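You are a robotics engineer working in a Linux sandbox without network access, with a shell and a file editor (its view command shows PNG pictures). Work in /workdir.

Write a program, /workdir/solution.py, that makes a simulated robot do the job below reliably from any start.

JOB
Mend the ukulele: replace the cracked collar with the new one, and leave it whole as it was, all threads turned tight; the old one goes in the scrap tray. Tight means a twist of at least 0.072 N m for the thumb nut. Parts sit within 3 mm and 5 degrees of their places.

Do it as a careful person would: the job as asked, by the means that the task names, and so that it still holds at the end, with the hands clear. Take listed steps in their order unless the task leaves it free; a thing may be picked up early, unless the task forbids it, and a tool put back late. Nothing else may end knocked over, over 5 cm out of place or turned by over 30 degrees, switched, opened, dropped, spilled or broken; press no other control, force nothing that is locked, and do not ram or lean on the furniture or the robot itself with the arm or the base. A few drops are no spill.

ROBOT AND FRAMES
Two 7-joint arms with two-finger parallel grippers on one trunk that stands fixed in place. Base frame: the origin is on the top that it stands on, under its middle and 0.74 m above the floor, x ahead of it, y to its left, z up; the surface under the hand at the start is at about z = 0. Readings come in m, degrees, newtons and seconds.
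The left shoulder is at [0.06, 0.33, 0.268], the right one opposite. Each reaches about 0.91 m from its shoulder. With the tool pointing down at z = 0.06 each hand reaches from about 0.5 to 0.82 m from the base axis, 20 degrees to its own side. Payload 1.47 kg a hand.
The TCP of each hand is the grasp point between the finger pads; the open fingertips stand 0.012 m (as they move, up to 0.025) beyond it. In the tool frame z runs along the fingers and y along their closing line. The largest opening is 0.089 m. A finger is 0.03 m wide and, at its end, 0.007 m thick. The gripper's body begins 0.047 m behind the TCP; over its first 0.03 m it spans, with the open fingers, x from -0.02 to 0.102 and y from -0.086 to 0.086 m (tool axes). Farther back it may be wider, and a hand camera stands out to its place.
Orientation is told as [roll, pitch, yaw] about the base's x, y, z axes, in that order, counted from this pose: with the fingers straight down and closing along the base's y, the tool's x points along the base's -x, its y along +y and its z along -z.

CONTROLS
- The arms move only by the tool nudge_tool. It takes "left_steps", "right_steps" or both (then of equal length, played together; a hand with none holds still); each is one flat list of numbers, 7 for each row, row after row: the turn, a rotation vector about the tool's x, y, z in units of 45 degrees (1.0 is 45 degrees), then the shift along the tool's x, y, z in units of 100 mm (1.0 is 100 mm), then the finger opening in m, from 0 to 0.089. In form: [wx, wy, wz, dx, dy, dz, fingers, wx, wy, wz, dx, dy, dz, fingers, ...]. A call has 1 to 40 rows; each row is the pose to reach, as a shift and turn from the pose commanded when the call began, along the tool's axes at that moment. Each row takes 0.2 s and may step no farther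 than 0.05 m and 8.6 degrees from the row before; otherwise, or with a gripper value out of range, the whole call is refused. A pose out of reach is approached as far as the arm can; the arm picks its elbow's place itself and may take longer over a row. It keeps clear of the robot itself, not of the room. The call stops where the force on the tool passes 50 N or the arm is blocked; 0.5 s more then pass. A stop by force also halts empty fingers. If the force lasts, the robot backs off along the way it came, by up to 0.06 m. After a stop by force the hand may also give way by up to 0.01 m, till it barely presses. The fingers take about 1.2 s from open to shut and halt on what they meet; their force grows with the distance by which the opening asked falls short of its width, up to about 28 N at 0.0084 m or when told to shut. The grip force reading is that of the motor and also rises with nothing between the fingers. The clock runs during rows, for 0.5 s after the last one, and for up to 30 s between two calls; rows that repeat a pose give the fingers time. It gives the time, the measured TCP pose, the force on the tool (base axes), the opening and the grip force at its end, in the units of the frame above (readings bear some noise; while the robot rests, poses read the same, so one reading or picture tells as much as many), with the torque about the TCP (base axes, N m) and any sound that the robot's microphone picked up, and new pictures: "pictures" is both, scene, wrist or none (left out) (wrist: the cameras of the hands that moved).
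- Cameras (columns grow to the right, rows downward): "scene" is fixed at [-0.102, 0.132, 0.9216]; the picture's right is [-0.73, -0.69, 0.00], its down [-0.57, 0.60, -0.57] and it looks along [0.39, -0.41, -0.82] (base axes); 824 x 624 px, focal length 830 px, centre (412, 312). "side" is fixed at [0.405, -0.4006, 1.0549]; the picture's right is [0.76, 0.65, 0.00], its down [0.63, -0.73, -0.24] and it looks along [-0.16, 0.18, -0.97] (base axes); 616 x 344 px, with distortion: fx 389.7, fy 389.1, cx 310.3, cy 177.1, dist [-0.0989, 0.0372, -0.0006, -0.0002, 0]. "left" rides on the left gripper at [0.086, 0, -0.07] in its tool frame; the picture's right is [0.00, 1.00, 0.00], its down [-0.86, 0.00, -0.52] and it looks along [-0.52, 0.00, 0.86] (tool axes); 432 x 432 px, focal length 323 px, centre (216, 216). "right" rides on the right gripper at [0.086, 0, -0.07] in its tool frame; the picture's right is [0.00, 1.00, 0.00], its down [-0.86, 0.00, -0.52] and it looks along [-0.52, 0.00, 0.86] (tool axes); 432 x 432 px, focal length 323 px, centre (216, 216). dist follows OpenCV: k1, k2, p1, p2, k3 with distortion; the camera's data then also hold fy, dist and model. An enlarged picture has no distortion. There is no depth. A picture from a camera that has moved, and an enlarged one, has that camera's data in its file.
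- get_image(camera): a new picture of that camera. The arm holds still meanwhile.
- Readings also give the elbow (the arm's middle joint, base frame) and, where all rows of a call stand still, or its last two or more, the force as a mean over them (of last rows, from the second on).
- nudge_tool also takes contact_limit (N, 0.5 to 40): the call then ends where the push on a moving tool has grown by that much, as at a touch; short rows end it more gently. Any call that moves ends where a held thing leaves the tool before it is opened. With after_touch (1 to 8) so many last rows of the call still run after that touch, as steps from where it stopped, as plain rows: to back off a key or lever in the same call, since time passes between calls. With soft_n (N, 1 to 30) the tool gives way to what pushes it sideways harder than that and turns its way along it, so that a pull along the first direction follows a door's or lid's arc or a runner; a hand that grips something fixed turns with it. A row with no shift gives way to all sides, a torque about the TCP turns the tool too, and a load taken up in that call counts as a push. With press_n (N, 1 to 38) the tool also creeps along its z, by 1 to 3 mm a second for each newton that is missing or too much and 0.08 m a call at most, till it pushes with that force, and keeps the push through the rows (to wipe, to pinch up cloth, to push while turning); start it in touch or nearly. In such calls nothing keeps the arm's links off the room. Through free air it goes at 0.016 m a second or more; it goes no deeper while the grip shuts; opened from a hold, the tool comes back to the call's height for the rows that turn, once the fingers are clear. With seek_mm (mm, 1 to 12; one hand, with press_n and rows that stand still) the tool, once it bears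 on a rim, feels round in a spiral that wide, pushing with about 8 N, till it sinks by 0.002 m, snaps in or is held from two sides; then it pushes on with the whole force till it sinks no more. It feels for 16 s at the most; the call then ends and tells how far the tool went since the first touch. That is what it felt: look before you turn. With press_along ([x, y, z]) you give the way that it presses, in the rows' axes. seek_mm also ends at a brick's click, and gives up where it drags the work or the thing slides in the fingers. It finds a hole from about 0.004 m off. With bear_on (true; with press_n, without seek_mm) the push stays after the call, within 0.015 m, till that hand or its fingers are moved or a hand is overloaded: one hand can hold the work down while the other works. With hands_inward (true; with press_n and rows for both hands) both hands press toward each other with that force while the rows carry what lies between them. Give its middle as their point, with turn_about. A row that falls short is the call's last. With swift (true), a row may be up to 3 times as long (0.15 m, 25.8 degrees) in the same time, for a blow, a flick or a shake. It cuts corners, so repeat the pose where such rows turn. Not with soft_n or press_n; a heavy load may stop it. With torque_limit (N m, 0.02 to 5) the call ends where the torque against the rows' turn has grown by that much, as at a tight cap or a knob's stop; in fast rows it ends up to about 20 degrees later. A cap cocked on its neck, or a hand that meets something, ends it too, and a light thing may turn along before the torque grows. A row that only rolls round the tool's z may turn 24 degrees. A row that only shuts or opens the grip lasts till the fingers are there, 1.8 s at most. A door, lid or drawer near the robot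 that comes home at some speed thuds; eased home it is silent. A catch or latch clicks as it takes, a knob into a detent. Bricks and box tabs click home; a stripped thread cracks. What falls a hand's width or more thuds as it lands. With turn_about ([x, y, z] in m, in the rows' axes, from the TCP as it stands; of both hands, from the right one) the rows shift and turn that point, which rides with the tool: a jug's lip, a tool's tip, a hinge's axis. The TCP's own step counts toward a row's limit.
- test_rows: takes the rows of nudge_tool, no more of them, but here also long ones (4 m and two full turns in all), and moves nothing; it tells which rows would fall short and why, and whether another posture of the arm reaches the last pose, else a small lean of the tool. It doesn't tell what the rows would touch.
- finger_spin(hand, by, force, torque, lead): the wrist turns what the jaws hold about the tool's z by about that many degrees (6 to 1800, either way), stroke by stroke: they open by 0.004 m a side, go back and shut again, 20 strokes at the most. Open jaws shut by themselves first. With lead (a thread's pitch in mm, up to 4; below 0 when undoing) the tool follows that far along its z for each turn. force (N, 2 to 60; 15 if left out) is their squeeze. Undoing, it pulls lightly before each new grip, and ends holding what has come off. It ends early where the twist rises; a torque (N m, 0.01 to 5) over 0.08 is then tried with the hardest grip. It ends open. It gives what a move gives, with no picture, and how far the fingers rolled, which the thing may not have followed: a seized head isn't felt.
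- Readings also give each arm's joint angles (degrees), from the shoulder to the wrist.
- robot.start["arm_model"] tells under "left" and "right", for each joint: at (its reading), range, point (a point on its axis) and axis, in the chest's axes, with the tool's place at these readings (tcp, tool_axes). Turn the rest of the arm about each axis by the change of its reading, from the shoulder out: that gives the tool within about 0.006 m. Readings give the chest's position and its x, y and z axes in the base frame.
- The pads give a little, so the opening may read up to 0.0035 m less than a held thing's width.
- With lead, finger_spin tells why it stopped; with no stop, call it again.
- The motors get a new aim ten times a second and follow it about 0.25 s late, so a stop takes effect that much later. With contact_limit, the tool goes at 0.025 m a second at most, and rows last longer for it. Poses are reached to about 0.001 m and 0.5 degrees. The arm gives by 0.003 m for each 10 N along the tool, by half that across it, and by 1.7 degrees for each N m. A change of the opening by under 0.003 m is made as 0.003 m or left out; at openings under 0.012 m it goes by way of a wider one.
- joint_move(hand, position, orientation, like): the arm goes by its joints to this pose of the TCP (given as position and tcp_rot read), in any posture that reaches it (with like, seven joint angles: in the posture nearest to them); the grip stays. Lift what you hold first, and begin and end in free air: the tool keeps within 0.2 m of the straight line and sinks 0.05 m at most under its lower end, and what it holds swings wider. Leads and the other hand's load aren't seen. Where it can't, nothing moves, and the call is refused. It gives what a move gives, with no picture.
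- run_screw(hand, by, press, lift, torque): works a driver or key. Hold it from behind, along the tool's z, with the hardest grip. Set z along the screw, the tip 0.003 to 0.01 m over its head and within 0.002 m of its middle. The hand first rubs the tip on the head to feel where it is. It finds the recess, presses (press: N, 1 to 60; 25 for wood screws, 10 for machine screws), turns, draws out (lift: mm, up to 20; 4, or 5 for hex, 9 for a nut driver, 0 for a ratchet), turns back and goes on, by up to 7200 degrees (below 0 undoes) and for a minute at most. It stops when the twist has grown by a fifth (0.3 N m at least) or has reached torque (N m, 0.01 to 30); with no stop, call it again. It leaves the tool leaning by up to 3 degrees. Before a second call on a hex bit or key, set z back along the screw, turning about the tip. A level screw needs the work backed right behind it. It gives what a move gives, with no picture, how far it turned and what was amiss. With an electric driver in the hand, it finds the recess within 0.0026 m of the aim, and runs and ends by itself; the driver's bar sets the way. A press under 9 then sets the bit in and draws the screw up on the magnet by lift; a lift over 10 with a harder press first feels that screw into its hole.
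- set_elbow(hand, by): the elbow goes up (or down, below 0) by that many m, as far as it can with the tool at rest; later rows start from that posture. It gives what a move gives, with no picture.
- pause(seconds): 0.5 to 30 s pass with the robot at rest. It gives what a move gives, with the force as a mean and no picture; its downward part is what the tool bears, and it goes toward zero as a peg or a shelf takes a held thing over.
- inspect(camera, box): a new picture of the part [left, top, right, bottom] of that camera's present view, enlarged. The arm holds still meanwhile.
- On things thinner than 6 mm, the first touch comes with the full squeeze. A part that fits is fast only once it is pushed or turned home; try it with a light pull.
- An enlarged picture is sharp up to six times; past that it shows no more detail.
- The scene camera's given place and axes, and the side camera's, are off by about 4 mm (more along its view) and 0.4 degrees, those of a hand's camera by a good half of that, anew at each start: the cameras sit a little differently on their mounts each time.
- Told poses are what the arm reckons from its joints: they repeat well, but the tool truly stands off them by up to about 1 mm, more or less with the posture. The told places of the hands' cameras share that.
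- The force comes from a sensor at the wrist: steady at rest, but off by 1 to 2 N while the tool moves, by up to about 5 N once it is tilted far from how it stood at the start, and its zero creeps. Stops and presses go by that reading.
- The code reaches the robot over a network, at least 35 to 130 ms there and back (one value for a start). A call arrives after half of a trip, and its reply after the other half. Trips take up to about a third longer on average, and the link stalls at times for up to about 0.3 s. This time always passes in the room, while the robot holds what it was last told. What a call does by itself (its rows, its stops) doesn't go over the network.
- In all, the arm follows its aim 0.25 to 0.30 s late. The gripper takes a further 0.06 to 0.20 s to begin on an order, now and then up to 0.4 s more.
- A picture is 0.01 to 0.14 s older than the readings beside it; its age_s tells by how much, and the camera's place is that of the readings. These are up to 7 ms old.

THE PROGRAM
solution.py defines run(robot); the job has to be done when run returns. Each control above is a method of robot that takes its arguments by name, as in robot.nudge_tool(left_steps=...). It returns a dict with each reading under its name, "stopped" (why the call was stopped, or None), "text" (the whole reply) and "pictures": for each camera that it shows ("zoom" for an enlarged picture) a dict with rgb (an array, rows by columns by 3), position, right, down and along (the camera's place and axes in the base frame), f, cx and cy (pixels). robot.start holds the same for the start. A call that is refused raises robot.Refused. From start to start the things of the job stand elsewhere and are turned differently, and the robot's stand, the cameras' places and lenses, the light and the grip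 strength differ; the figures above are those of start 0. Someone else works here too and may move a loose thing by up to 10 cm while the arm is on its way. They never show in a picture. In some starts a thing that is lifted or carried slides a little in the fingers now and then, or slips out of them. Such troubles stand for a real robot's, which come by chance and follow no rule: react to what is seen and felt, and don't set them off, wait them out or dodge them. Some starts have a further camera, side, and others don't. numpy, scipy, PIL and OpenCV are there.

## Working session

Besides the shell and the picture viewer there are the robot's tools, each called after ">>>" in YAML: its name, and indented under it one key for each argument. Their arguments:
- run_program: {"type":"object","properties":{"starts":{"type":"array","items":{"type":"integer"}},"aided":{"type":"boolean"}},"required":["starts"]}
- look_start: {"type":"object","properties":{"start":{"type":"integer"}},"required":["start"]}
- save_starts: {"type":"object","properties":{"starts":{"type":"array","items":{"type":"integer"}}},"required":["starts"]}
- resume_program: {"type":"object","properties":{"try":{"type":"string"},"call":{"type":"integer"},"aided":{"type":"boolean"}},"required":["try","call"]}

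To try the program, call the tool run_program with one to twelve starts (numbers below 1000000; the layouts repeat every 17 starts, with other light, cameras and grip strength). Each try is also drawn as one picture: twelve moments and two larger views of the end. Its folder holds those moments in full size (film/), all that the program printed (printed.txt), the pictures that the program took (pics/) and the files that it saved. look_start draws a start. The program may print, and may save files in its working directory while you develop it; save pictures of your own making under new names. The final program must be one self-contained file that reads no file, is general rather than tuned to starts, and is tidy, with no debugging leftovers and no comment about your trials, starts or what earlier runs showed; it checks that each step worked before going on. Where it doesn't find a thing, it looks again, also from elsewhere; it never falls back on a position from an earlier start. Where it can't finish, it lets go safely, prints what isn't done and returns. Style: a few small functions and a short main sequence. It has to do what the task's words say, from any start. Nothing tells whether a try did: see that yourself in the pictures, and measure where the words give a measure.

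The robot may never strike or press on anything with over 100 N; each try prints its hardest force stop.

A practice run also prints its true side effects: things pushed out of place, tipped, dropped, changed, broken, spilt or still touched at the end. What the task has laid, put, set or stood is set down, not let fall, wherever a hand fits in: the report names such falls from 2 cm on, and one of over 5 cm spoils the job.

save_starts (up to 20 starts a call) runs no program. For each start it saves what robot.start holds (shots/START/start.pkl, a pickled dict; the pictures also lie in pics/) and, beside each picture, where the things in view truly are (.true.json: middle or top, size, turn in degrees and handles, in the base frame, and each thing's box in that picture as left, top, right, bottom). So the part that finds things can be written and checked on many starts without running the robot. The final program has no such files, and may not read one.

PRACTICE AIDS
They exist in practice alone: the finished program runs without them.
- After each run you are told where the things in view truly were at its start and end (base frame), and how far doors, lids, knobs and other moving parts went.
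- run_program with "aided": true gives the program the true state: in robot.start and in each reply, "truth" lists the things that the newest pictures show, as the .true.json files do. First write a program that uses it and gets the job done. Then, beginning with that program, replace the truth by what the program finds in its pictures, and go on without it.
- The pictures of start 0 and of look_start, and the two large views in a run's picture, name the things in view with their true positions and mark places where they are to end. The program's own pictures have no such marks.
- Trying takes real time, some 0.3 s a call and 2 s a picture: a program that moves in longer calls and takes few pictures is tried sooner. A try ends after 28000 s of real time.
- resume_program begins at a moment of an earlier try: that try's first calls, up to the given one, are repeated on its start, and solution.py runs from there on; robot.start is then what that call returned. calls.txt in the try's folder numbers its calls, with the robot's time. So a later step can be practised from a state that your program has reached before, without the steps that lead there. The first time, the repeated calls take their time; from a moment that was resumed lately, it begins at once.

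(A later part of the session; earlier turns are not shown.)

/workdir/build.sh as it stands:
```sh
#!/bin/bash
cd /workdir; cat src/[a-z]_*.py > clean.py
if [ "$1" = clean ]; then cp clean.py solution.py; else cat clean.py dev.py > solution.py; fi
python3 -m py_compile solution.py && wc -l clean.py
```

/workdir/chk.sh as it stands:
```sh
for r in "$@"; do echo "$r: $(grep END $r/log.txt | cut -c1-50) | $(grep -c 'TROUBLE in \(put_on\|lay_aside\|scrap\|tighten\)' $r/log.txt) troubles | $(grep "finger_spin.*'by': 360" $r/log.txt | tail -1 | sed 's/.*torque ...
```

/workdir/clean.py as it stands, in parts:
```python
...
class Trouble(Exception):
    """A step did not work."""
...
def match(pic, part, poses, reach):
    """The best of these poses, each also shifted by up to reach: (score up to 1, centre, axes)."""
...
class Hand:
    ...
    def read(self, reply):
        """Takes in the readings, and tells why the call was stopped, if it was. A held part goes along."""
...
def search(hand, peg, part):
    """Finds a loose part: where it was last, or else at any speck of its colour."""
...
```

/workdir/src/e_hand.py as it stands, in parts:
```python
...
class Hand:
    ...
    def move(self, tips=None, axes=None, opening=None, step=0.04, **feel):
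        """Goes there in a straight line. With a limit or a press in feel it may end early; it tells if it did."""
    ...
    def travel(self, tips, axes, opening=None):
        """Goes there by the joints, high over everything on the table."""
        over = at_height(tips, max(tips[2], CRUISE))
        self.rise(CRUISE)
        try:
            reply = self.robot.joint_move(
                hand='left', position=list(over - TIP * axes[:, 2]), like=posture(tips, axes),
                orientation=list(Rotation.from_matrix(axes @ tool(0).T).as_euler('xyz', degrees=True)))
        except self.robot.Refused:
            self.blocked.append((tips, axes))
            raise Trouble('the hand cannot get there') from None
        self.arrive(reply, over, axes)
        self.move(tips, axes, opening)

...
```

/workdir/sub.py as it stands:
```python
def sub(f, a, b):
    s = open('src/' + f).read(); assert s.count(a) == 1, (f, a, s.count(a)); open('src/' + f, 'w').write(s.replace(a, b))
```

>>> run_program:
  starts: [114,115,116,117,118,119]

```text
start 114: the program ran to its end; ended at 716 s after 248 calls; force stops 0; side effects: none; picture: runs/050_start114/film.png
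truly, at the start (base frame, m): collar middle [0.059, -0.14, 0.009], turned -67.0 degrees; peg button middle [0.258, -0.196, 0.06], turned -45.0 degrees; collar middle [0.288, -0.166, 0.047], turned -45.0 degrees; peg button middle [0.288, -0.166, 0.06], turned -45.0 degrees; collar middle [0.222, -0.16, 0.047], turned -45.0 degrees; peg button middle [0.222, -0.16, 0.06], turned -45.0 degrees; collar middle [0.252, -0.13, 0.047], turned -45.0 degrees; peg button middle [0.252, -0.13, 0.06], turned -45.0 degrees; thumb nut middle [0.258, -0.196, 0.073], turned -45.0 degrees; thumb nut middle [0.288, -0.166, 0.073], turned -45.0 degrees; thumb nut middle [0.222, -0.16, 0.073], turned -45.0 degrees; thumb nut middle [0.252, -0.13, 0.073], turned -45.0 degrees; cracked collar middle [0.258, -0.196, 0.047], turned -45.0 degrees; koa scrap top [0.191, -0.019, 0.004], turned 31.0 degrees; leaflet middle [0.473, 0.055, 0.133], turned -45.0 degrees; scrap tray middle [0.191, -0.019, 0.01], turned 31.0 degrees
truly, at the end (base frame, m): collar middle [0.258, -0.196, 0.047], turned -109.0 degrees; peg button middle [0.258, -0.196, 0.06], turned -45.0 degrees; collar middle [0.288, -0.166, 0.047], turned -45.0 degrees; peg button middle [0.288, -0.166, 0.06], turned -45.0 degrees; collar middle [0.222, -0.16, 0.047], turned -45.0 degrees; peg button middle [0.222, -0.16, 0.06], turned -45.0 degrees; collar middle [0.252, -0.13, 0.047], turned -45.0 degrees; peg button middle [0.252, -0.13, 0.06], turned -45.0 degrees; thumb nut middle [0.258, -0.196, 0.073], turned -56.0 degrees; thumb nut middle [0.288, -0.166, 0.073], turned -45.0 degrees; thumb nut middle [0.222, -0.16, 0.073], turned -45.0 degrees; thumb nut middle [0.252, -0.13, 0.073], turned -45.0 degrees; cracked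 collar middle [0.191, -0.018, 0.009], turned 56.0 degrees; koa scrap top [0.191, -0.019, 0.004], turned 31.0 degrees; leaflet middle [0.473, 0.055, 0.133], turned -45.0 degrees; scrap tray middle [0.191, -0.019, 0.01], turned 31.0 degrees
put_on: the hand cannot get there

start 115: the program ran to its end; ended at 678 s after 241 calls; force stops 0; side effects: none; picture: runs/050_start115/film.png
truly, at the start (base frame, m): collar middle [0.161, 0.063, 0.009], turned -108.0 degrees; peg button middle [0.294, -0.171, 0.06], turned -90.0 degrees; collar middle [0.336, -0.171, 0.047], turned -90.0 degrees; peg button middle [0.336, -0.171, 0.06], turned -90.0 degrees; collar middle [0.294, -0.12, 0.047], turned -90.0 degrees; peg button middle [0.294, -0.12, 0.06], turned -90.0 degrees; collar middle [0.336, -0.12, 0.047], turned -90.0 degrees; peg button middle [0.336, -0.12, 0.06], turned -90.0 degrees; thumb nut middle [0.294, -0.171, 0.073], turned -90.0 degrees; thumb nut middle [0.336, -0.171, 0.073], turned -90.0 degrees; thumb nut middle [0.294, -0.12, 0.073], turned -90.0 degrees; thumb nut middle [0.336, -0.12, 0.073], turned -90.0 degrees; cracked collar middle [0.294, -0.171, 0.047], turned -90.0 degrees; koa scrap top [0.354, 0.079, 0.004], turned -72.0 degrees; leaflet middle [0.569, -0.171, 0.133], turned -89.0 degrees; scrap tray middle [0.354, 0.079, 0.01], turned -72.0 degrees
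truly, at the end (base frame, m): collar middle [0.294, -0.171, 0.047], turned 71.0 degrees; peg button middle [0.294, -0.171, 0.06], turned -91.0 degrees; collar middle [0.336, -0.171, 0.047], turned -90.0 degrees; peg button middle [0.336, -0.171, 0.06], turned -90.0 degrees; collar middle [0.294, -0.12, 0.047], turned -90.0 degrees; peg button middle [0.294, -0.12, 0.06], turned -90.0 degrees; collar middle [0.336, -0.12, 0.047], turned -90.0 degrees; peg button middle [0.336, -0.12, 0.06], turned -90.0 degrees; thumb nut middle [0.294, -0.171, 0.073], turned -134.0 degrees; thumb nut middle [0.336, -0.171, 0.073], turned -90.0 degrees; thumb nut middle [0.294, -0.12, 0.073], turned -90.0 degrees; thumb nut middle [0.336, -0.12, 0.073], turned -90.0 degrees; cracked collar middle [0.354, 0.08, 0.009], turned -76.0 degrees; koa scrap top [0.354, 0.079, 0.004], turned -72.0 degrees; wax tin middle [0.355, -0.755, 0.017], turned -102.0 degrees; scrap tray middle [0.354, 0.079, 0.01], turned -72.0 degrees

start 116: the program ran to its end; ended at 669 s after 236 calls; force stops 0; side effects: none; picture: runs/050_start116/film.png
truly, at the start (base frame, m): collar middle [0.217, -0.077, 0.009], turned -128.0 degrees; peg button middle [0.294, -0.171, 0.06], turned -90.0 degrees; collar middle [0.336, -0.171, 0.047], turned -90.0 degrees; peg button middle [0.336, -0.171, 0.06], turned -90.0 degrees; collar middle [0.294, -0.12, 0.047], turned -90.0 degrees; peg button middle [0.294, -0.12, 0.06], turned -90.0 degrees; collar middle [0.336, -0.12, 0.047], turned -90.0 degrees; peg button middle [0.336, -0.12, 0.06], turned -90.0 degrees; thumb nut middle [0.294, -0.171, 0.073], turned -90.0 degrees; thumb nut middle [0.336, -0.171, 0.073], turned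 -90.0 degrees; thumb nut middle [0.294, -0.12, 0.073], turned -90.0 degrees; thumb nut middle [0.336, -0.12, 0.073], turned -90.0 degrees; cracked collar middle [0.294, -0.171, 0.047], turned -90.0 degrees; koa scrap top [0.449, -0.04, 0.004], turned -30.0 degrees; scrap tray middle [0.449, -0.04, 0.01], turned -30.0 degrees; leaflet middle [0.645, -0.186, 0.133], turned -92.0 degrees
truly, at the end (base frame, m): collar middle [0.294, -0.172, 0.047], turned -97.0 degrees; peg button middle [0.294, -0.171, 0.06], turned -90.0 degrees; collar middle [0.336, -0.171, 0.047], turned -90.0 degrees; peg button middle [0.336, -0.171, 0.06], turned -90.0 degrees; collar middle [0.294, -0.12, 0.047], turned -90.0 degrees; peg button middle [0.294, -0.12, 0.06], turned -90.0 degrees; collar middle [0.336, -0.12, 0.047], turned -90.0 degrees; peg button middle [0.336, -0.12, 0.06], turned -90.0 degrees; thumb nut middle [0.294, -0.171, 0.073], turned 68.0 degrees; thumb nut middle [0.336, -0.171, 0.073], turned -90.0 degrees; thumb nut middle [0.294, -0.12, 0.073], turned -90.0 degrees; thumb nut middle [0.336, -0.12, 0.073], turned -90.0 degrees; cracked collar middle [0.451, -0.039, 0.009], turned -33.0 degrees; koa scrap top [0.449, -0.04, 0.004], turned -30.0 degrees; wax tin middle [0.355, -0.755, 0.017], turned -102.0 degrees; blue tray middle [0.217, -0.077, 0.005], turned -128.0 degrees

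start 117: the program ran to its end; ended at 722 s after 259 calls; force stops 0; side effects: none; picture: runs/050_start117/film.png
truly, at the start (base frame, m): collar middle [0.227, 0.018, 0.009], turned -113.0 degrees; peg button middle [0.244, -0.171, 0.06], turned -90.0 degrees; collar middle [0.286, -0.171, 0.047], turned -90.0 degrees; peg button middle [0.286, -0.171, 0.06], turned -90.0 degrees; collar middle [0.244, -0.12, 0.047], turned -90.0 degrees; peg button middle [0.244, -0.12, 0.06], turned -90.0 degrees; collar middle [0.286, -0.12, 0.047], turned -90.0 degrees; peg button middle [0.286, -0.12, 0.06], turned -90.0 degrees; thumb nut middle [0.244, -0.171, 0.073], turned -90.0 degrees; thumb nut middle [0.286, -0.171, 0.073], turned -90.0 degrees; thumb nut middle [0.244, -0.12, 0.073], turned -90.0 degrees; thumb nut middle [0.286, -0.12, 0.073], turned -90.0 degrees; cracked collar middle [0.244, -0.171, 0.047], turned -90.0 degrees; koa scrap top [0.409, 0.04, 0.004], turned -121.0 degrees; scrap tray middle [0.409, 0.04, 0.01], turned -121.0 degrees; leaflet middle [0.586, -0.287, 0.133], turned -88.0 degrees
truly, at the end (base frame, m): collar middle [0.244, -0.172, 0.047], turned -121.0 degrees; peg button middle [0.244, -0.171, 0.06], turned -90.0 degrees; collar middle [0.286, -0.171, 0.047], turned -90.0 degrees; peg button middle [0.286, -0.171, 0.06], turned -90.0 degrees; collar middle [0.244, -0.12, 0.047], turned -90.0 degrees; peg button middle [0.244, -0.12, 0.06], turned -90.0 degrees; collar middle [0.286, -0.12, 0.047], turned -90.0 degrees; peg button middle [0.286, -0.12, 0.06], turned -90.0 degrees; thumb nut middle [0.244, -0.171, 0.073], turned 80.0 degrees; thumb nut middle [0.286, -0.171, 0.073], turned -90.0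 degrees; thumb nut middle [0.244, -0.12, 0.073], turned -90.0 degrees; thumb nut middle [0.286, -0.12, 0.073], turned -90.0 degrees; cracked collar middle [0.409, 0.039, 0.009], turned 36.0 degrees; koa scrap top [0.409, 0.04, 0.004], turned -121.0 degrees; wax tin middle [0.305, -0.755, 0.017], turned -102.0 degrees; blue tray middle [0.227, 0.018, 0.005], turned -113.0 degrees
put_on: the peg button slipped out

start 118: the program ran to its end; ended at 643 s after 235 calls; force stops 0; side effects: none; picture: runs/050_start118/film.png
truly, at the start (base frame, m): collar middle [0.202, 0.02, 0.009], turned -88.0 degrees; peg button middle [0.294, -0.171, 0.06], turned -90.0 degrees; collar middle [0.336, -0.171, 0.047], turned -90.0 degrees; peg button middle [0.336, -0.171, 0.06], turned -90.0 degrees; collar middle [0.294, -0.12, 0.047], turned -90.0 degrees; peg button middle [0.294, -0.12, 0.06], turned -90.0 degrees; collar middle [0.336, -0.12, 0.047], turned -90.0 degrees; peg button middle [0.336, -0.12, 0.06], turned -90.0 degrees; thumb nut middle [0.294, -0.171, 0.073], turned -90.0 degrees; thumb nut middle [0.336, -0.171, 0.073], turned -90.0 degrees; thumb nut middle [0.294, -0.12, 0.073], turned -90.0 degrees; thumb nut middle [0.336, -0.12, 0.073], turned -90.0 degrees; cracked collar middle [0.294, -0.171, 0.047], turned -90.0 degrees; koa scrap top [0.39, 0.06, 0.004], turned -125.0 degrees; wax tin middle [0.355, -0.755, 0.017], turned -102.0 degrees; scrap tray middle [0.39, 0.06, 0.01], turned -125.0 degrees
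truly, at the end (base frame, m): collar middle [0.295, -0.171, 0.047], turned -50.0 degrees; peg button middle [0.294, -0.171, 0.06], turned -90.0 degrees; collar middle [0.336, -0.171, 0.047], turned -90.0 degrees; peg button middle [0.336, -0.171, 0.06], turned -90.0 degrees; collar middle [0.294, -0.12, 0.047], turned -90.0 degrees; peg button middle [0.294, -0.12, 0.06], turned -90.0 degrees; collar middle [0.336, -0.12, 0.047], turned -90.0 degrees; peg button middle [0.336, -0.12, 0.06], turned -90.0 degrees; thumb nut middle [0.294, -0.171, 0.073], turned 67.0 degrees; thumb nut middle [0.336, -0.171, 0.073], turned -90.0 degrees; thumb nut middle [0.294, -0.12, 0.073], turned -90.0 degrees; thumb nut middle [0.336, -0.12, 0.073], turned -90.0 degrees; cracked collar middle [0.392, 0.061, 0.009], turned 42.0 degrees; koa scrap top [0.39, 0.06, 0.004], turned -125.0 degrees; wax tin middle [0.355, -0.755, 0.017], turned -102.0 degrees; blue tray middle [0.202, 0.02, 0.005], turned -88.0 degrees

start 119: the program ran to its end; ended at 715 s after 254 calls; force stops 0; side effects: none; picture: runs/050_start119/film.png
truly, at the start (base frame, m): collar middle [0.323, 0.044, 0.009], turned -112.0 degrees; peg button middle [0.294, -0.171, 0.06], turned -90.0 degrees; collar middle [0.336, -0.171, 0.047], turned -90.0 degrees; peg button middle [0.336, -0.171, 0.06], turned -90.0 degrees; collar middle [0.294, -0.12, 0.047], turned -90.0 degrees; peg button middle [0.294, -0.12, 0.06], turned -90.0 degrees; collar middle [0.336, -0.12, 0.047], turned -90.0 degrees; peg button middle [0.336, -0.12, 0.06], turned -90.0 degrees; thumb nut middle [0.294, -0.171, 0.073], turned -90.0 degrees; thumb nut middle [0.336, -0.171, 0.073], turned -90.0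 degrees; thumb nut middle [0.294, -0.12, 0.073], turned -90.0 degrees; thumb nut middle [0.336, -0.12, 0.073], turned -90.0 degrees; cracked collar middle [0.294, -0.171, 0.047], turned -90.0 degrees; koa scrap top [0.094, -0.136, 0.004], turned -75.0 degrees; wax tin middle [0.355, -0.755, 0.017], turned -102.0 degrees; blue tray middle [0.323, 0.044, 0.005], turned -112.0 degrees
truly, at the end (base frame, m): collar middle [0.294, -0.171, 0.047], turned -114.0 degrees; peg button middle [0.294, -0.171, 0.06], turned -90.0 degrees; collar middle [0.336, -0.171, 0.047], turned -90.0 degrees; peg button middle [0.336, -0.171, 0.06], turned -90.0 degrees; collar middle [0.294, -0.12, 0.047], turned -90.0 degrees; peg button middle [0.294, -0.12, 0.06], turned -90.0 degrees; collar middle [0.336, -0.12, 0.047], turned -90.0 degrees; peg button middle [0.336, -0.12, 0.06], turned -90.0 degrees; thumb nut middle [0.294, -0.171, 0.073], turned 69.0 degrees; thumb nut middle [0.336, -0.171, 0.073], turned -90.0 degrees; thumb nut middle [0.294, -0.12, 0.073], turned -90.0 degrees; thumb nut middle [0.336, -0.12, 0.073], turned -90.0 degrees; cracked collar middle [0.095, -0.139, 0.009], turned 95.0 degrees; koa scrap top [0.094, -0.136, 0.004], turned -75.0 degrees; wax tin middle [0.355, -0.755, 0.017], turned -102.0 degrees; blue tray middle [0.323, 0.044, 0.005], turned -112.0 degrees
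put_on: the peg button is no longer there
```

```bash
cd /workdir; bash chk.sh runs/050_*
```

```text
runs/050_start114:  715.4 END elbow 0.459 wall 0.0248157 | 1 troubles | 0.115 the twist at the wrist rose to the torque asked for
runs/050_start115:  678.1 END elbow 0.497 wall 0.04171299999999998 | 0 troubles | 0.115 the twist at the wrist rose to the torque asked for
runs/050_start116:  668.6 END elbow 0.496 wall 0.024108699999999997 | 0 troubles | 0.115 the twist at the wrist rose to the torque asked for
runs/050_start117:  721.9 END elbow 0.491 wall 0.02347239999999999 | 1 troubles | 0.115 the twist at the wrist rose to the torque asked for
runs/050_start118:  643.0 END elbow 0.4971 wall 0.0241087 | 0 troubles | 0.115 the twist at the wrist rose to the torque asked for
runs/050_start119:  715.0 END elbow 0.4911 wall 0.02417939999999999 | 1 troubles | 0.115 the twist at the wrist rose to the torque asked for
```

```bash
cd /workdir; grep -v "err \[" runs/050_start114/log.txt | awk '/put_on new collar/{f=1} f&&n++<42' | cut -c1-260
```

```text
 355.9 #121 put_on new collar
 355.9 #121 pick new collar
 355.9 #121 search new collar
 360.6   #124 JM left 3.6s [20, 13, 29, 87, 17, 102, -130] [302.9, -50.2, 331.8] [-0.2, -0.2, -0.1] [0.1, 31.0, -0.1] None
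 362.6   #127 [28] sight new collar  False [0.16, 0.18, 0.19] [-11.6, 156.1, 19.5] yaw 0.8 tilt 0.0 
 362.6   #128 [29] sight new collar  False [0.21, 0.5, 0.23] [418.2, 86.2, 22.9] yaw -49.0 tilt 90.0 
 362.6   #129 [30] sight new collar  False [0.21, 0.3, 0.24] [522.2, 120.9, 49.5] yaw -28.2 tilt 90.0 
 362.6   #130 [31] sight new collar  True [0.88] [58.5, -140.3, 7.1] yaw 5.7 tilt 0.0 
 372.9   #132 [32] sight new collar  True [0.9] [58.8, -140.3, 7.2] yaw 4.7 tilt 0.0 
 374.2 #133 roomiest [58.8, -140.3, 7.2]
 374.2    pose [58.8, -140.3, 7.2] [0.0, 0.0, 0.0] 80
 377.6   #135 JM left 3.4s [82, 5, 8, 123, -1, 52, -10] [58.5, -140.3, 160.4] [-0.3, -0.0, -0.1] [0.0, 0.1, 79.6] None
 379.2   #137 [33] sight new collar  True [0.93] [58.3, -140.2, 8.7] yaw 5.7 tilt 0.0 
 383.4 #138 nudge_tool {'contact_limit': 5}  [58.3, -140.2, 51.6] [0.2, -0.1, 79.4] gap 0.0356 F [0.2, 0.3, -0.1] 
 383.4   #139 [34] sight new collar  True [0.95] [58.4, -140.3, 9.3] yaw 5.2 tilt 0.0 
 385.4 #140 nudge_tool {'contact_limit': 5}  [58.1, -140.5, 32.3] [0.2, -0.1, 80.0] gap 0.0356 F [-0.1, 0.2, 0.1] 
 389.9   #142 J [86, 8, 5, 126, -1, 47, -9] [58.2, -140.0, 125.6] [0.2, -0.1, 80.0] 11
 389.9 #142 put new collar [258.0, -196.0, 46.9]
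 390.9 REFUSED joint_move it found no way there; nothing moved
 390.9 TROUBLE in put the hand cannot get there
 390.9 TROUBLE in put_on the hand cannot get there
 392.2 #144 put_on new collar
 392.2 #144 put new collar [258.0, -196.0, 46.9]
 394.1   #145 JM left 1.9s [68, 21, 2, 101, -1, 58, -64] [258.3, -196.0, 160.3] [0.3, 0.0, -0.2] [0.0, 0.0, 45.8] None
 395.3   #147 [35] sight new collar held True [0.72] [257.6, -195.8, 95.3] yaw -1.6 tilt 0.8 [-0.3, -0.1, -3.1]
 401.9 #149 nudge_tool {'contact_limit': 3}  [257.7, -196.8, 70.6] [0.3, -0.6, 45.9] gap 0.0164 F [0.1, 0.4, 0.7] stopped in row 22 (left hand): the force on the tool changed
 404.8   #152 [36] sight new collar  True [0.76] [257.6, -196.6, 47.9] yaw 2.2 tilt 0.0 
 406.2 #153 put_on peg button
 406.2 #153 pick peg button
 406.2 #153 search peg button
 409.6   #156 JM left 2.2s [20, 12, 29, 88, 18, 101, -130] [303.1, -49.7, 331.5] [-0.0, 0.3, -0.4] [-0.1, 30.8, 0.1] None
 411.4   #159 [38] sight peg button  True [0.95] [411.6, -149.8, 8.5] yaw -270.0 tilt 0.0 
 415.1   #161 [39] sight peg button  True [0.93] [411.6, -149.8, 8.5] yaw -270.0 tilt 0.0 
 418.3 #162 roomiest [411.6, -149.8, 8.5]
 418.3    pose [411.6, -159.8, 8.5] [0.0, -10.0, 0.0] -90
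 424.6   #164 JM left 6.3s [58, 29, -4, 89, 2, 62, 143] [411.6, -159.2, 160.0] [-0.0, 0.6, -0.5] [-0.2, 0.0, -89.9] None
 426.1   #166 [40] sight peg button  True [0.94] [410.4, -150.8, 8.5] yaw 89.8 tilt 0.0 
 431.8 #167 nudge_tool {'contact_limit': 5}  [409.9, -160.9, 52.2] [0.0, 0.0, -89.9] gap 0.0301 F [-0.2, -0.2, 0.1] 
 431.8   #168 [41] sight peg button  True [0.95] [410.4, -150.7, 8.7] yaw 89.8 tilt 0.0 
 435.2 #169 nudge_tool {'contact_limit': 5}  [410.2, -160.8, 28.1] [0.0, 0.0, -89.9] gap 0.0301 F [-0.1, -0.1, 0.3] 
 439.7   #171 J [58, 31, -4, 91, 3, 58, 143] [410.4, -160.7, 125.8] [0.0, 0.0, -89.9] 11
 439.7 #171 put peg button [258.0, -196.0, 60.4]
```

View /workdir/runs/050_start114/film.png

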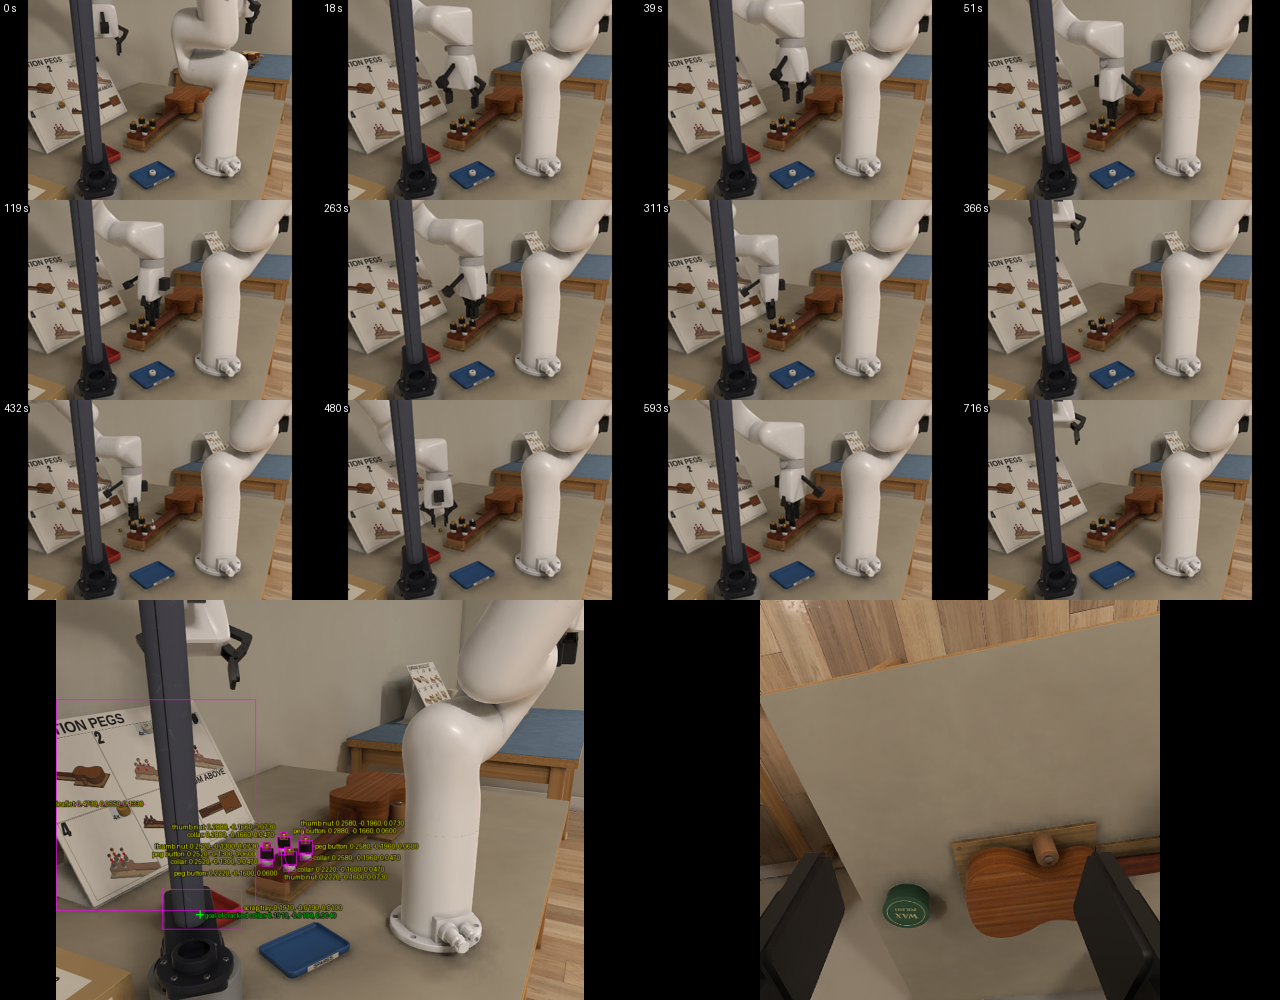

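```bash
cd /workdir; python3 - <<'EOF'
from sub import sub
sub('e_hand.py', '''            self.blocked.append((tips, axes))
            raise Trouble('the hand cannot get there') from None
''', '''            self.blocked.append((tips, axes))
            self.move(self.tips + (over - self.tips) / 4)   # a way may be found from here
            raise Trouble('the hand cannot get there') from None
''')
EOF
./build.sh
```

```text
793 clean.py
```

>>> run_program:
  starts: [2008,2018,3013,4024,5044,6064,7077,8088]

```text
start 2008: the program ran to its end; ended at 718 s after 260 calls; force stops 0; side effects: none; picture: runs/051_start2008/film.png
truly, at the start (base frame, m): collar middle [0.133, -0.217, 0.009], turned -64.0 degrees; peg button middle [0.258, -0.196, 0.06], turned -45.0 degrees; collar middle [0.288, -0.166, 0.047], turned -45.0 degrees; peg button middle [0.288, -0.166, 0.06], turned -45.0 degrees; collar middle [0.222, -0.16, 0.047], turned -45.0 degrees; peg button middle [0.222, -0.16, 0.06], turned -45.0 degrees; collar middle [0.252, -0.13, 0.047], turned -45.0 degrees; peg button middle [0.252, -0.13, 0.06], turned -45.0 degrees; thumb nut middle [0.258, -0.196, 0.073], turned -45.0 degrees; thumb nut middle [0.288, -0.166, 0.073], turned -45.0 degrees; thumb nut middle [0.222, -0.16, 0.073], turned -45.0 degrees; thumb nut middle [0.252, -0.13, 0.073], turned -45.0 degrees; cracked collar middle [0.258, -0.196, 0.047], turned -45.0 degrees; koa scrap top [0.182, -0.029, 0.004], turned 62.0 degrees; leaflet middle [0.536, -0.045, 0.133], turned -35.0 degrees; scrap tray middle [0.182, -0.029, 0.01], turned 62.0 degrees
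truly, at the end (base frame, m): collar middle [0.258, -0.197, 0.047], turned 132.0 degrees; peg button middle [0.258, -0.196, 0.06], turned -45.0 degrees; collar middle [0.288, -0.166, 0.047], turned -45.0 degrees; peg button middle [0.288, -0.166, 0.06], turned -45.0 degrees; collar middle [0.222, -0.16, 0.047], turned -45.0 degrees; peg button middle [0.222, -0.16, 0.06], turned -45.0 degrees; collar middle [0.252, -0.13, 0.047], turned -45.0 degrees; peg button middle [0.252, -0.13, 0.06], turned -45.0 degrees; thumb nut middle [0.258, -0.196, 0.073], turned -55.0 degrees; thumb nut middle [0.288, -0.166, 0.073], turned -45.0 degrees; thumb nut middle [0.222, -0.16, 0.073], turned -45.0 degrees; thumb nut middle [0.252, -0.13, 0.073], turned -45.0 degrees; cracked collar middle [0.18, -0.029, 0.009], turned -120.0 degrees; koa scrap top [0.182, -0.029, 0.004], turned 62.0 degrees; leaflet middle [0.536, -0.045, 0.133], turned -35.0 degrees; scrap tray middle [0.182, -0.029, 0.01], turned 62.0 degrees
put_on: the hand cannot get there

start 2018: the program ran to its end; ended at 673 s after 232 calls; force stops 0; side effects: none; picture: runs/051_start2018/film.png
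truly, at the start (base frame, m): collar middle [0.059, -0.14, 0.009], turned -67.0 degrees; peg button middle [0.258, -0.196, 0.06], turned -45.0 degrees; collar middle [0.288, -0.166, 0.047], turned -45.0 degrees; peg button middle [0.288, -0.166, 0.06], turned -45.0 degrees; collar middle [0.222, -0.16, 0.047], turned -45.0 degrees; peg button middle [0.222, -0.16, 0.06], turned -45.0 degrees; collar middle [0.252, -0.13, 0.047], turned -45.0 degrees; peg button middle [0.252, -0.13, 0.06], turned -45.0 degrees; thumb nut middle [0.258, -0.196, 0.073], turned -45.0 degrees; thumb nut middle [0.288, -0.166, 0.073], turned -45.0 degrees; thumb nut middle [0.222, -0.16, 0.073], turned -45.0 degrees; thumb nut middle [0.252, -0.13, 0.073], turned -45.0 degrees; cracked collar middle [0.258, -0.196, 0.047], turned -45.0 degrees; koa scrap top [0.191, -0.019, 0.004], turned 31.0 degrees; leaflet middle [0.473, 0.055, 0.133], turned -45.0 degrees; scrap tray middle [0.191, -0.019, 0.01], turned 31.0 degrees
truly, at the end (base frame, m): collar middle [0.258, -0.196, 0.047], turned 160.0 degrees; peg button middle [0.258, -0.196, 0.06], turned -45.0 degrees; collar middle [0.288, -0.166, 0.047], turned -45.0 degrees; peg button middle [0.288, -0.166, 0.06], turned -45.0 degrees; collar middle [0.222, -0.16, 0.047], turned -45.0 degrees; peg button middle [0.222, -0.16, 0.06], turned -45.0 degrees; collar middle [0.252, -0.13, 0.047], turned -45.0 degrees; peg button middle [0.252, -0.13, 0.06], turned -45.0 degrees; thumb nut middle [0.258, -0.196, 0.073], turned -158.0 degrees; thumb nut middle [0.288, -0.166, 0.073], turned -45.0 degrees; thumb nut middle [0.222, -0.16, 0.073], turned -45.0 degrees; thumb nut middle [0.252, -0.13, 0.073], turned -45.0 degrees; cracked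 collar middle [0.191, -0.02, 0.009], turned -111.0 degrees; koa scrap top [0.191, -0.019, 0.004], turned 31.0 degrees; leaflet middle [0.473, 0.055, 0.133], turned -45.0 degrees; scrap tray middle [0.191, -0.019, 0.01], turned 31.0 degrees

start 3013: the program ran to its end; ended at 688 s after 240 calls; force stops 0; side effects: none; picture: runs/051_start3013/film.png
truly, at the start (base frame, m): collar middle [0.196, 0.102, 0.009], turned -113.0 degrees; peg button middle [0.194, -0.121, 0.06], turned -90.0 degrees; collar middle [0.236, -0.121, 0.047], turned -90.0 degrees; peg button middle [0.236, -0.121, 0.06], turned -90.0 degrees; collar middle [0.194, -0.07, 0.047], turned -90.0 degrees; peg button middle [0.194, -0.07, 0.06], turned -90.0 degrees; collar middle [0.236, -0.07, 0.047], turned -90.0 degrees; peg button middle [0.236, -0.07, 0.06], turned -90.0 degrees; thumb nut middle [0.194, -0.121, 0.073], turned -90.0 degrees; thumb nut middle [0.236, -0.121, 0.073], turned -90.0 degrees; thumb nut middle [0.194, -0.07, 0.073], turned -90.0 degrees; thumb nut middle [0.236, -0.07, 0.073], turned -90.0 degrees; cracked collar middle [0.194, -0.121, 0.047], turned -90.0 degrees; koa scrap top [0.309, -0.085, 0.004], turned -4.0 degrees; leaflet middle [0.53, -0.21, 0.133], turned -84.0 degrees; scrap tray middle [0.309, -0.085, 0.01], turned -4.0 degrees
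truly, at the end (base frame, m): collar middle [0.194, -0.121, 0.047], turned -96.0 degrees; peg button middle [0.194, -0.121, 0.06], turned -90.0 degrees; collar middle [0.236, -0.121, 0.047], turned -90.0 degrees; peg button middle [0.236, -0.121, 0.06], turned -90.0 degrees; collar middle [0.194, -0.07, 0.047], turned -90.0 degrees; peg button middle [0.194, -0.07, 0.06], turned -90.0 degrees; collar middle [0.236, -0.07, 0.047], turned -90.0 degrees; peg button middle [0.236, -0.07, 0.06], turned -90.0 degrees; thumb nut middle [0.194, -0.121, 0.073], turned -100.0 degrees; thumb nut middle [0.236, -0.121, 0.073], turned -90.0 degrees; thumb nut middle [0.194, -0.07, 0.073], turned -90.0 degrees; thumb nut middle [0.236, -0.07, 0.073], turned -90.0 degrees; cracked collar middle [0.307, -0.085, 0.009], turned 122.0 degrees; koa scrap top [0.309, -0.085, 0.004], turned -4.0 degrees; scrap tray middle [0.309, -0.085, 0.01], turned -4.0 degrees; wax tin middle [0.255, -0.705, 0.017], turned -102.0 degrees

start 4024: the program ran to its end; ended at 698 s after 239 calls; force stops 0; side effects: none; picture: runs/051_start4024/film.png
truly, at the start (base frame, m): collar middle [0.059, -0.14, 0.009], turned -67.0 degrees; peg button middle [0.258, -0.196, 0.06], turned -45.0 degrees; collar middle [0.288, -0.166, 0.047], turned -45.0 degrees; peg button middle [0.288, -0.166, 0.06], turned -45.0 degrees; collar middle [0.222, -0.16, 0.047], turned -45.0 degrees; peg button middle [0.222, -0.16, 0.06], turned -45.0 degrees; collar middle [0.252, -0.13, 0.047], turned -45.0 degrees; peg button middle [0.252, -0.13, 0.06], turned -45.0 degrees; thumb nut middle [0.258, -0.196, 0.073], turned -45.0 degrees; thumb nut middle [0.288, -0.166, 0.073], turned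 -45.0 degrees; thumb nut middle [0.222, -0.16, 0.073], turned -45.0 degrees; thumb nut middle [0.252, -0.13, 0.073], turned -45.0 degrees; cracked collar middle [0.258, -0.196, 0.047], turned -45.0 degrees; koa scrap top [0.191, -0.019, 0.004], turned 31.0 degrees; leaflet middle [0.473, 0.055, 0.133], turned -45.0 degrees; scrap tray middle [0.191, -0.019, 0.01], turned 31.0 degrees
truly, at the end (base frame, m): collar middle [0.258, -0.196, 0.047], turned 167.0 degrees; peg button middle [0.258, -0.196, 0.06], turned -45.0 degrees; collar middle [0.288, -0.166, 0.047], turned -45.0 degrees; peg button middle [0.288, -0.166, 0.06], turned -45.0 degrees; collar middle [0.222, -0.16, 0.047], turned -45.0 degrees; peg button middle [0.222, -0.16, 0.06], turned -45.0 degrees; collar middle [0.252, -0.13, 0.047], turned -45.0 degrees; peg button middle [0.252, -0.13, 0.06], turned -45.0 degrees; thumb nut middle [0.258, -0.196, 0.073], turned -59.0 degrees; thumb nut middle [0.288, -0.166, 0.073], turned -45.0 degrees; thumb nut middle [0.222, -0.16, 0.073], turned -45.0 degrees; thumb nut middle [0.252, -0.13, 0.073], turned -45.0 degrees; cracked collar middle [0.189, -0.019, 0.009], turned -133.0 degrees; koa scrap top [0.191, -0.019, 0.004], turned 31.0 degrees; leaflet middle [0.473, 0.055, 0.133], turned -45.0 degrees; scrap tray middle [0.191, -0.019, 0.01], turned 31.0 degrees

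start 5044: the program ran to its end; ended at 716 s after 242 calls; force stops 0; side effects: none; picture: runs/051_start5044/film.png
truly, at the start (base frame, m): collar middle [0.059, -0.14, 0.009], turned -67.0 degrees; peg button middle [0.258, -0.196, 0.06], turned -45.0 degrees; collar middle [0.288, -0.166, 0.047], turned -45.0 degrees; peg button middle [0.288, -0.166, 0.06], turned -45.0 degrees; collar middle [0.222, -0.16, 0.047], turned -45.0 degrees; peg button middle [0.222, -0.16, 0.06], turned -45.0 degrees; collar middle [0.252, -0.13, 0.047], turned -45.0 degrees; peg button middle [0.252, -0.13, 0.06], turned -45.0 degrees; thumb nut middle [0.258, -0.196, 0.073], turned -45.0 degrees; thumb nut middle [0.288, -0.166, 0.073], turned -45.0 degrees; thumb nut middle [0.222, -0.16, 0.073], turned -45.0 degrees; thumb nut middle [0.252, -0.13, 0.073], turned -45.0 degrees; cracked collar middle [0.258, -0.196, 0.047], turned -45.0 degrees; koa scrap top [0.191, -0.019, 0.004], turned 31.0 degrees; leaflet middle [0.473, 0.055, 0.133], turned -45.0 degrees; scrap tray middle [0.191, -0.019, 0.01], turned 31.0 degrees
truly, at the end (base frame, m): collar middle [0.259, -0.196, 0.047], turned -173.0 degrees; peg button middle [0.258, -0.196, 0.06], turned -45.0 degrees; collar middle [0.288, -0.166, 0.047], turned -45.0 degrees; peg button middle [0.288, -0.166, 0.06], turned -45.0 degrees; collar middle [0.222, -0.16, 0.047], turned -45.0 degrees; peg button middle [0.222, -0.16, 0.06], turned -45.0 degrees; collar middle [0.252, -0.13, 0.047], turned -45.0 degrees; peg button middle [0.252, -0.13, 0.06], turned -45.0 degrees; thumb nut middle [0.258, -0.196, 0.073], turned -75.0 degrees; thumb nut middle [0.288, -0.166, 0.073], turned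 -45.0 degrees; thumb nut middle [0.222, -0.16, 0.073], turned -45.0 degrees; thumb nut middle [0.252, -0.13, 0.073], turned -45.0 degrees; cracked collar middle [0.191, -0.021, 0.009], turned -91.0 degrees; koa scrap top [0.191, -0.019, 0.004], turned 31.0 degrees; leaflet middle [0.473, 0.055, 0.133], turned -45.0 degrees; scrap tray middle [0.191, -0.019, 0.01], turned 31.0 degrees

start 6064: the program ran to its end; ended at 680 s after 239 calls; force stops 0; side effects: none; picture: runs/051_start6064/film.png
truly, at the start (base frame, m): collar middle [0.059, -0.14, 0.009], turned -67.0 degrees; peg button middle [0.258, -0.196, 0.06], turned -45.0 degrees; collar middle [0.288, -0.166, 0.047], turned -45.0 degrees; peg button middle [0.288, -0.166, 0.06], turned -45.0 degrees; collar middle [0.222, -0.16, 0.047], turned -45.0 degrees; peg button middle [0.222, -0.16, 0.06], turned -45.0 degrees; collar middle [0.252, -0.13, 0.047], turned -45.0 degrees; peg button middle [0.252, -0.13, 0.06], turned -45.0 degrees; thumb nut middle [0.258, -0.196, 0.073], turned -45.0 degrees; thumb nut middle [0.288, -0.166, 0.073], turned -45.0 degrees; thumb nut middle [0.222, -0.16, 0.073], turned -45.0 degrees; thumb nut middle [0.252, -0.13, 0.073], turned -45.0 degrees; cracked collar middle [0.258, -0.196, 0.047], turned -45.0 degrees; koa scrap top [0.191, -0.019, 0.004], turned 31.0 degrees; leaflet middle [0.473, 0.055, 0.133], turned -45.0 degrees; scrap tray middle [0.191, -0.019, 0.01], turned 31.0 degrees
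truly, at the end (base frame, m): collar middle [0.258, -0.196, 0.047], turned -95.0 degrees; peg button middle [0.258, -0.196, 0.06], turned -45.0 degrees; collar middle [0.288, -0.166, 0.047], turned -45.0 degrees; peg button middle [0.288, -0.166, 0.06], turned -45.0 degrees; collar middle [0.222, -0.16, 0.047], turned -45.0 degrees; peg button middle [0.222, -0.16, 0.06], turned -45.0 degrees; collar middle [0.252, -0.13, 0.047], turned -45.0 degrees; peg button middle [0.252, -0.13, 0.06], turned -45.0 degrees; thumb nut middle [0.258, -0.196, 0.073], turned -77.0 degrees; thumb nut middle [0.288, -0.166, 0.073], turned -45.0 degrees; thumb nut middle [0.222, -0.16, 0.073], turned -45.0 degrees; thumb nut middle [0.252, -0.13, 0.073], turned -45.0 degrees; cracked collar middle [0.192, -0.019, 0.009], turned -96.0 degrees; koa scrap top [0.191, -0.019, 0.004], turned 31.0 degrees; leaflet middle [0.473, 0.055, 0.133], turned -45.0 degrees; scrap tray middle [0.191, -0.019, 0.01], turned 31.0 degrees

start 7077: the program ran to its end; ended at 663 s after 238 calls; force stops 0; side effects: none; picture: runs/051_start7077/film.png
truly, at the start (base frame, m): collar middle [0.22, -0.056, 0.009], turned -128.0 degrees; peg button middle [0.294, -0.171, 0.06], turned -90.0 degrees; collar middle [0.336, -0.171, 0.047], turned -90.0 degrees; peg button middle [0.336, -0.171, 0.06], turned -90.0 degrees; collar middle [0.294, -0.12, 0.047], turned -90.0 degrees; peg button middle [0.294, -0.12, 0.06], turned -90.0 degrees; collar middle [0.336, -0.12, 0.047], turned -90.0 degrees; peg button middle [0.336, -0.12, 0.06], turned -90.0 degrees; thumb nut middle [0.294, -0.171, 0.073], turned -90.0 degrees; thumb nut middle [0.336, -0.171, 0.073], turned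 -90.0 degrees; thumb nut middle [0.294, -0.12, 0.073], turned -90.0 degrees; thumb nut middle [0.336, -0.12, 0.073], turned -90.0 degrees; cracked collar middle [0.294, -0.171, 0.047], turned -90.0 degrees; koa scrap top [0.424, -0.058, 0.004], turned 91.0 degrees; scrap tray middle [0.424, -0.058, 0.01], turned 91.0 degrees; blue tray middle [0.22, -0.056, 0.005], turned -128.0 degrees
truly, at the end (base frame, m): collar middle [0.294, -0.172, 0.047], turned -97.0 degrees; peg button middle [0.294, -0.171, 0.06], turned -90.0 degrees; collar middle [0.336, -0.171, 0.047], turned -90.0 degrees; peg button middle [0.336, -0.171, 0.06], turned -90.0 degrees; collar middle [0.294, -0.12, 0.047], turned -90.0 degrees; peg button middle [0.294, -0.12, 0.06], turned -90.0 degrees; collar middle [0.336, -0.12, 0.047], turned -90.0 degrees; peg button middle [0.336, -0.12, 0.06], turned -90.0 degrees; thumb nut middle [0.294, -0.171, 0.073], turned 55.0 degrees; thumb nut middle [0.336, -0.171, 0.073], turned -90.0 degrees; thumb nut middle [0.294, -0.12, 0.073], turned -90.0 degrees; thumb nut middle [0.336, -0.12, 0.073], turned -90.0 degrees; cracked collar middle [0.425, -0.058, 0.009], turned 99.0 degrees; koa scrap top [0.424, -0.059, 0.004], turned 91.0 degrees; wax tin middle [0.355, -0.755, 0.017], turned -102.0 degrees; blue tray middle [0.22, -0.056, 0.005], turned -128.0 degrees

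start 8088: the program ran to its end; ended at 670 s after 239 calls; force stops 0; side effects: none; picture: runs/051_start8088/film.png
truly, at the start (base frame, m): collar middle [0.161, 0.063, 0.009], turned -108.0 degrees; peg button middle [0.294, -0.171, 0.06], turned -90.0 degrees; collar middle [0.336, -0.171, 0.047], turned -90.0 degrees; peg button middle [0.336, -0.171, 0.06], turned -90.0 degrees; collar middle [0.294, -0.12, 0.047], turned -90.0 degrees; peg button middle [0.294, -0.12, 0.06], turned -90.0 degrees; collar middle [0.336, -0.12, 0.047], turned -90.0 degrees; peg button middle [0.336, -0.12, 0.06], turned -90.0 degrees; thumb nut middle [0.294, -0.171, 0.073], turned -90.0 degrees; thumb nut middle [0.336, -0.171, 0.073], turned -90.0 degrees; thumb nut middle [0.294, -0.12, 0.073], turned -90.0 degrees; thumb nut middle [0.336, -0.12, 0.073], turned -90.0 degrees; cracked collar middle [0.294, -0.171, 0.047], turned -90.0 degrees; koa scrap top [0.354, 0.079, 0.004], turned -72.0 degrees; scrap tray middle [0.354, 0.079, 0.01], turned -72.0 degrees; leaflet middle [0.569, -0.171, 0.133], turned -89.0 degrees
truly, at the end (base frame, m): collar middle [0.294, -0.171, 0.047], turned 102.0 degrees; peg button middle [0.294, -0.171, 0.06], turned -90.0 degrees; collar middle [0.336, -0.171, 0.047], turned -90.0 degrees; peg button middle [0.336, -0.171, 0.06], turned -90.0 degrees; collar middle [0.294, -0.12, 0.047], turned -90.0 degrees; peg button middle [0.294, -0.12, 0.06], turned -90.0 degrees; collar middle [0.336, -0.12, 0.047], turned -90.0 degrees; peg button middle [0.336, -0.12, 0.06], turned -90.0 degrees; thumb nut middle [0.294, -0.171, 0.073], turned 61.0 degrees; thumb nut middle [0.336, -0.171, 0.073], turned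 -90.0 degrees; thumb nut middle [0.294, -0.12, 0.073], turned -90.0 degrees; thumb nut middle [0.336, -0.12, 0.073], turned -90.0 degrees; cracked collar middle [0.354, 0.08, 0.009], turned -82.0 degrees; koa scrap top [0.354, 0.079, 0.004], turned -72.0 degrees; wax tin middle [0.355, -0.755, 0.017], turned -102.0 degrees; scrap tray middle [0.354, 0.079, 0.01], turned -72.0 degrees
```

```bash
cd /workdir; cat > margins.py <<'EOF'
import glob,re,sys,collections,numpy as np
R=collections.defaultdict(list); ev=collections.Counter()
for r in sys.argv[1:]:
    L=open(r+'/log.txt').read().split('\n'); ctx=''
    for l in L:
        m=re.match(r'\s*[\d.]+ #\d+ (\w+)',l)
        if m and m[1] in('find_peg','measure_peg','search','roomiest','pick','put','tighten','scrapped','tip_up'): ctx=m[1]
        m=re.search(r'sight (.*?) (held)? (True|False) \[(.*?)\] (\[.*?\])',l)
        if m:
            s=eval('['+m[4]+']'); z=eval(m[5])[2]
            R[(ctx,m[1],m[2] or '',m[3])].append((max(s),r[9:]))
            if m[3]=='True' and len(s)>1 and max(s)>s[0]+0.02 and z<20: ev['other>upright '+m[1]+' '+r[9:]+f' {s}']+=1
        if 'press_n' in l: ev['seek '+r[9:]]+=1
        if 'REFUSED' in l: ev['refused '+r[9:]]+=1
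        if 'TEXT' in l: ev['text '+l.split('TEXT')[1][:70]]+=1
        if 'askew True' in l or 'scrapped False' in l: ev[l[8:]+r]+=1
for k in sorted(R):
    v=sorted(R[k]); print(k,len(v),'min',v[0],'max',v[-1][0]) if k[3]=='True' else print(k,len(v),'max',v[-1])
for k,v in ev.items(): print(v,k)
EOF
python3 margins.py runs/046_* runs/047_* runs/050_* runs/051_*; grep -v "err \[" runs/051_start2008/log.txt | grep -B5 -A6 REFUSED | cut -c1-170
```

```text
('find_peg', 'thumb nut', '', 'False') 3 max (0.32, 'start114')
('find_peg', 'thumb nut', '', 'True') 217 min (0.7, 'start109') max 0.89
('measure_peg', 'thumb nut', '', 'True') 104 min (0.76, 'start104') max 0.91
('pick', 'cracked collar', '', 'True') 52 min (0.63, 'start114') max 0.75
('pick', 'peg button', '', 'True') 52 min (0.79, 'start108') max 0.86
('pick', 'thumb nut', '', 'True') 154 min (0.76, 'start2008') max 0.9
('put', 'cracked collar', '', 'True') 26 min (0.8, 'start114') max 0.88
('put', 'cracked collar', 'held', 'True') 26 min (0.8, 'start114') max 0.92
('put', 'new collar', '', 'True') 26 min (0.75, 'start111') max 0.8
('put', 'new collar', 'held', 'True') 26 min (0.68, 'start2018') max 0.86
('put', 'peg button', '', 'True') 52 min (0.79, 'start109') max 0.95
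('put', 'peg button', 'held', 'True') 52 min (0.6, 'start7077') max 0.87
('put', 'thumb nut', '', 'True') 52 min (0.77, 'start109') max 0.93
('put', 'thumb nut', 'held', 'True') 52 min (0.71, 'start6064') max 0.88
('roomiest', 'new collar', '', 'True') 52 min (0.87, 'start4024') max 0.97
('roomiest', 'peg button', '', 'False') 2 max (0.22, 'start106')
('roomiest', 'peg button', '', 'True') 56 min (0.83, 'start111') max 0.96
('roomiest', 'thumb nut', '', 'False') 1 max (0.2, 'start103')
('roomiest', 'thumb nut', '', 'True') 53 min (0.86, 'start105') max 0.94
('scrapped', 'cracked collar', '', 'True') 26 min (0.83, 'start111') max 0.91
('search', 'new collar', '', 'False') 33 max (0.55, 'start3013')
('search', 'new collar', '', 'True') 57 min (0.6, 'start2008') max 0.97
('search', 'peg button', '', 'True') 58 min (0.8, 'start112') max 0.95
('search', 'thumb nut', '', 'True') 54 min (0.85, 'start114') max 0.93
('tighten', 'thumb nut', '', 'True') 200 min (0.74, 'start115') max 0.83
1 other>upright thumb nut start104 [0.85, 0.72, 0.9]
1 other>upright thumb nut start104 [0.83, 0.73, 0.89]
1 seek start105
1 other>upright thumb nut start106 [0.84, 0.78, 0.91]
1 other>upright thumb nut start106 [0.84, 0.55, 0.92]
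1 other>upright thumb nut start110 [0.84, 0.65, 0.93]
1 other>upright thumb nut start110 [0.83, 0.5, 0.93]
1 seek start112
1 refused start114
1 other>upright thumb nut start114 [0.82, 0.69, 0.88]
1 seek start115
1 other>upright thumb nut start116 [0.84, 0.83, 0.92]
1 seek start119
1 refused start2008
1 other>upright thumb nut start2008 [0.85, 0.71, 0.89]
1 other>upright thumb nut start2008 [0.84, 0.72, 0.88]
1 other>upright thumb nut start3013 [0.85, 0.53, 0.93]
1 other>upright thumb nut start4024 [0.84, 0.69, 0.91]
1 seek start6064
 354.2   #130 [33] sight new collar  True [0.97] [132.3, -216.5, 9.9] yaw 5.3 tilt 0.0 
 367.6   #132 [34] sight new collar  True [0.96] [132.3, -216.6, 10.3] yaw 1.9 tilt 0.0 
 368.9 #133 roomiest [132.3, -216.6, 10.3]
 368.9   test_rows left hand would fall short: row 10, 11 (row 10: the arm would meet the robot's body; short by 0.032 m and 4.0 degrees; no clear posture reaches the las
 368.9    pose [132.3, -216.6, 10.3] [0.0, 0.0, 0.0] 17
 368.9 REFUSED joint_move it found no way there; nothing moved
 370.4 TROUBLE in pick the hand cannot get there
 370.4 TROUBLE in put_on the hand cannot get there
 372.1 #137 put_on new collar
 372.1 #137 pick new collar
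 372.1 #137 search new collar
 373.5   #139 JM left 1.4s [20, 13, 29, 87, 17, 102, -130] [303.4, -50.5, 331.9] [0.3, -0.5, 0.0] [0.1, 31.1, 0.0] None
```

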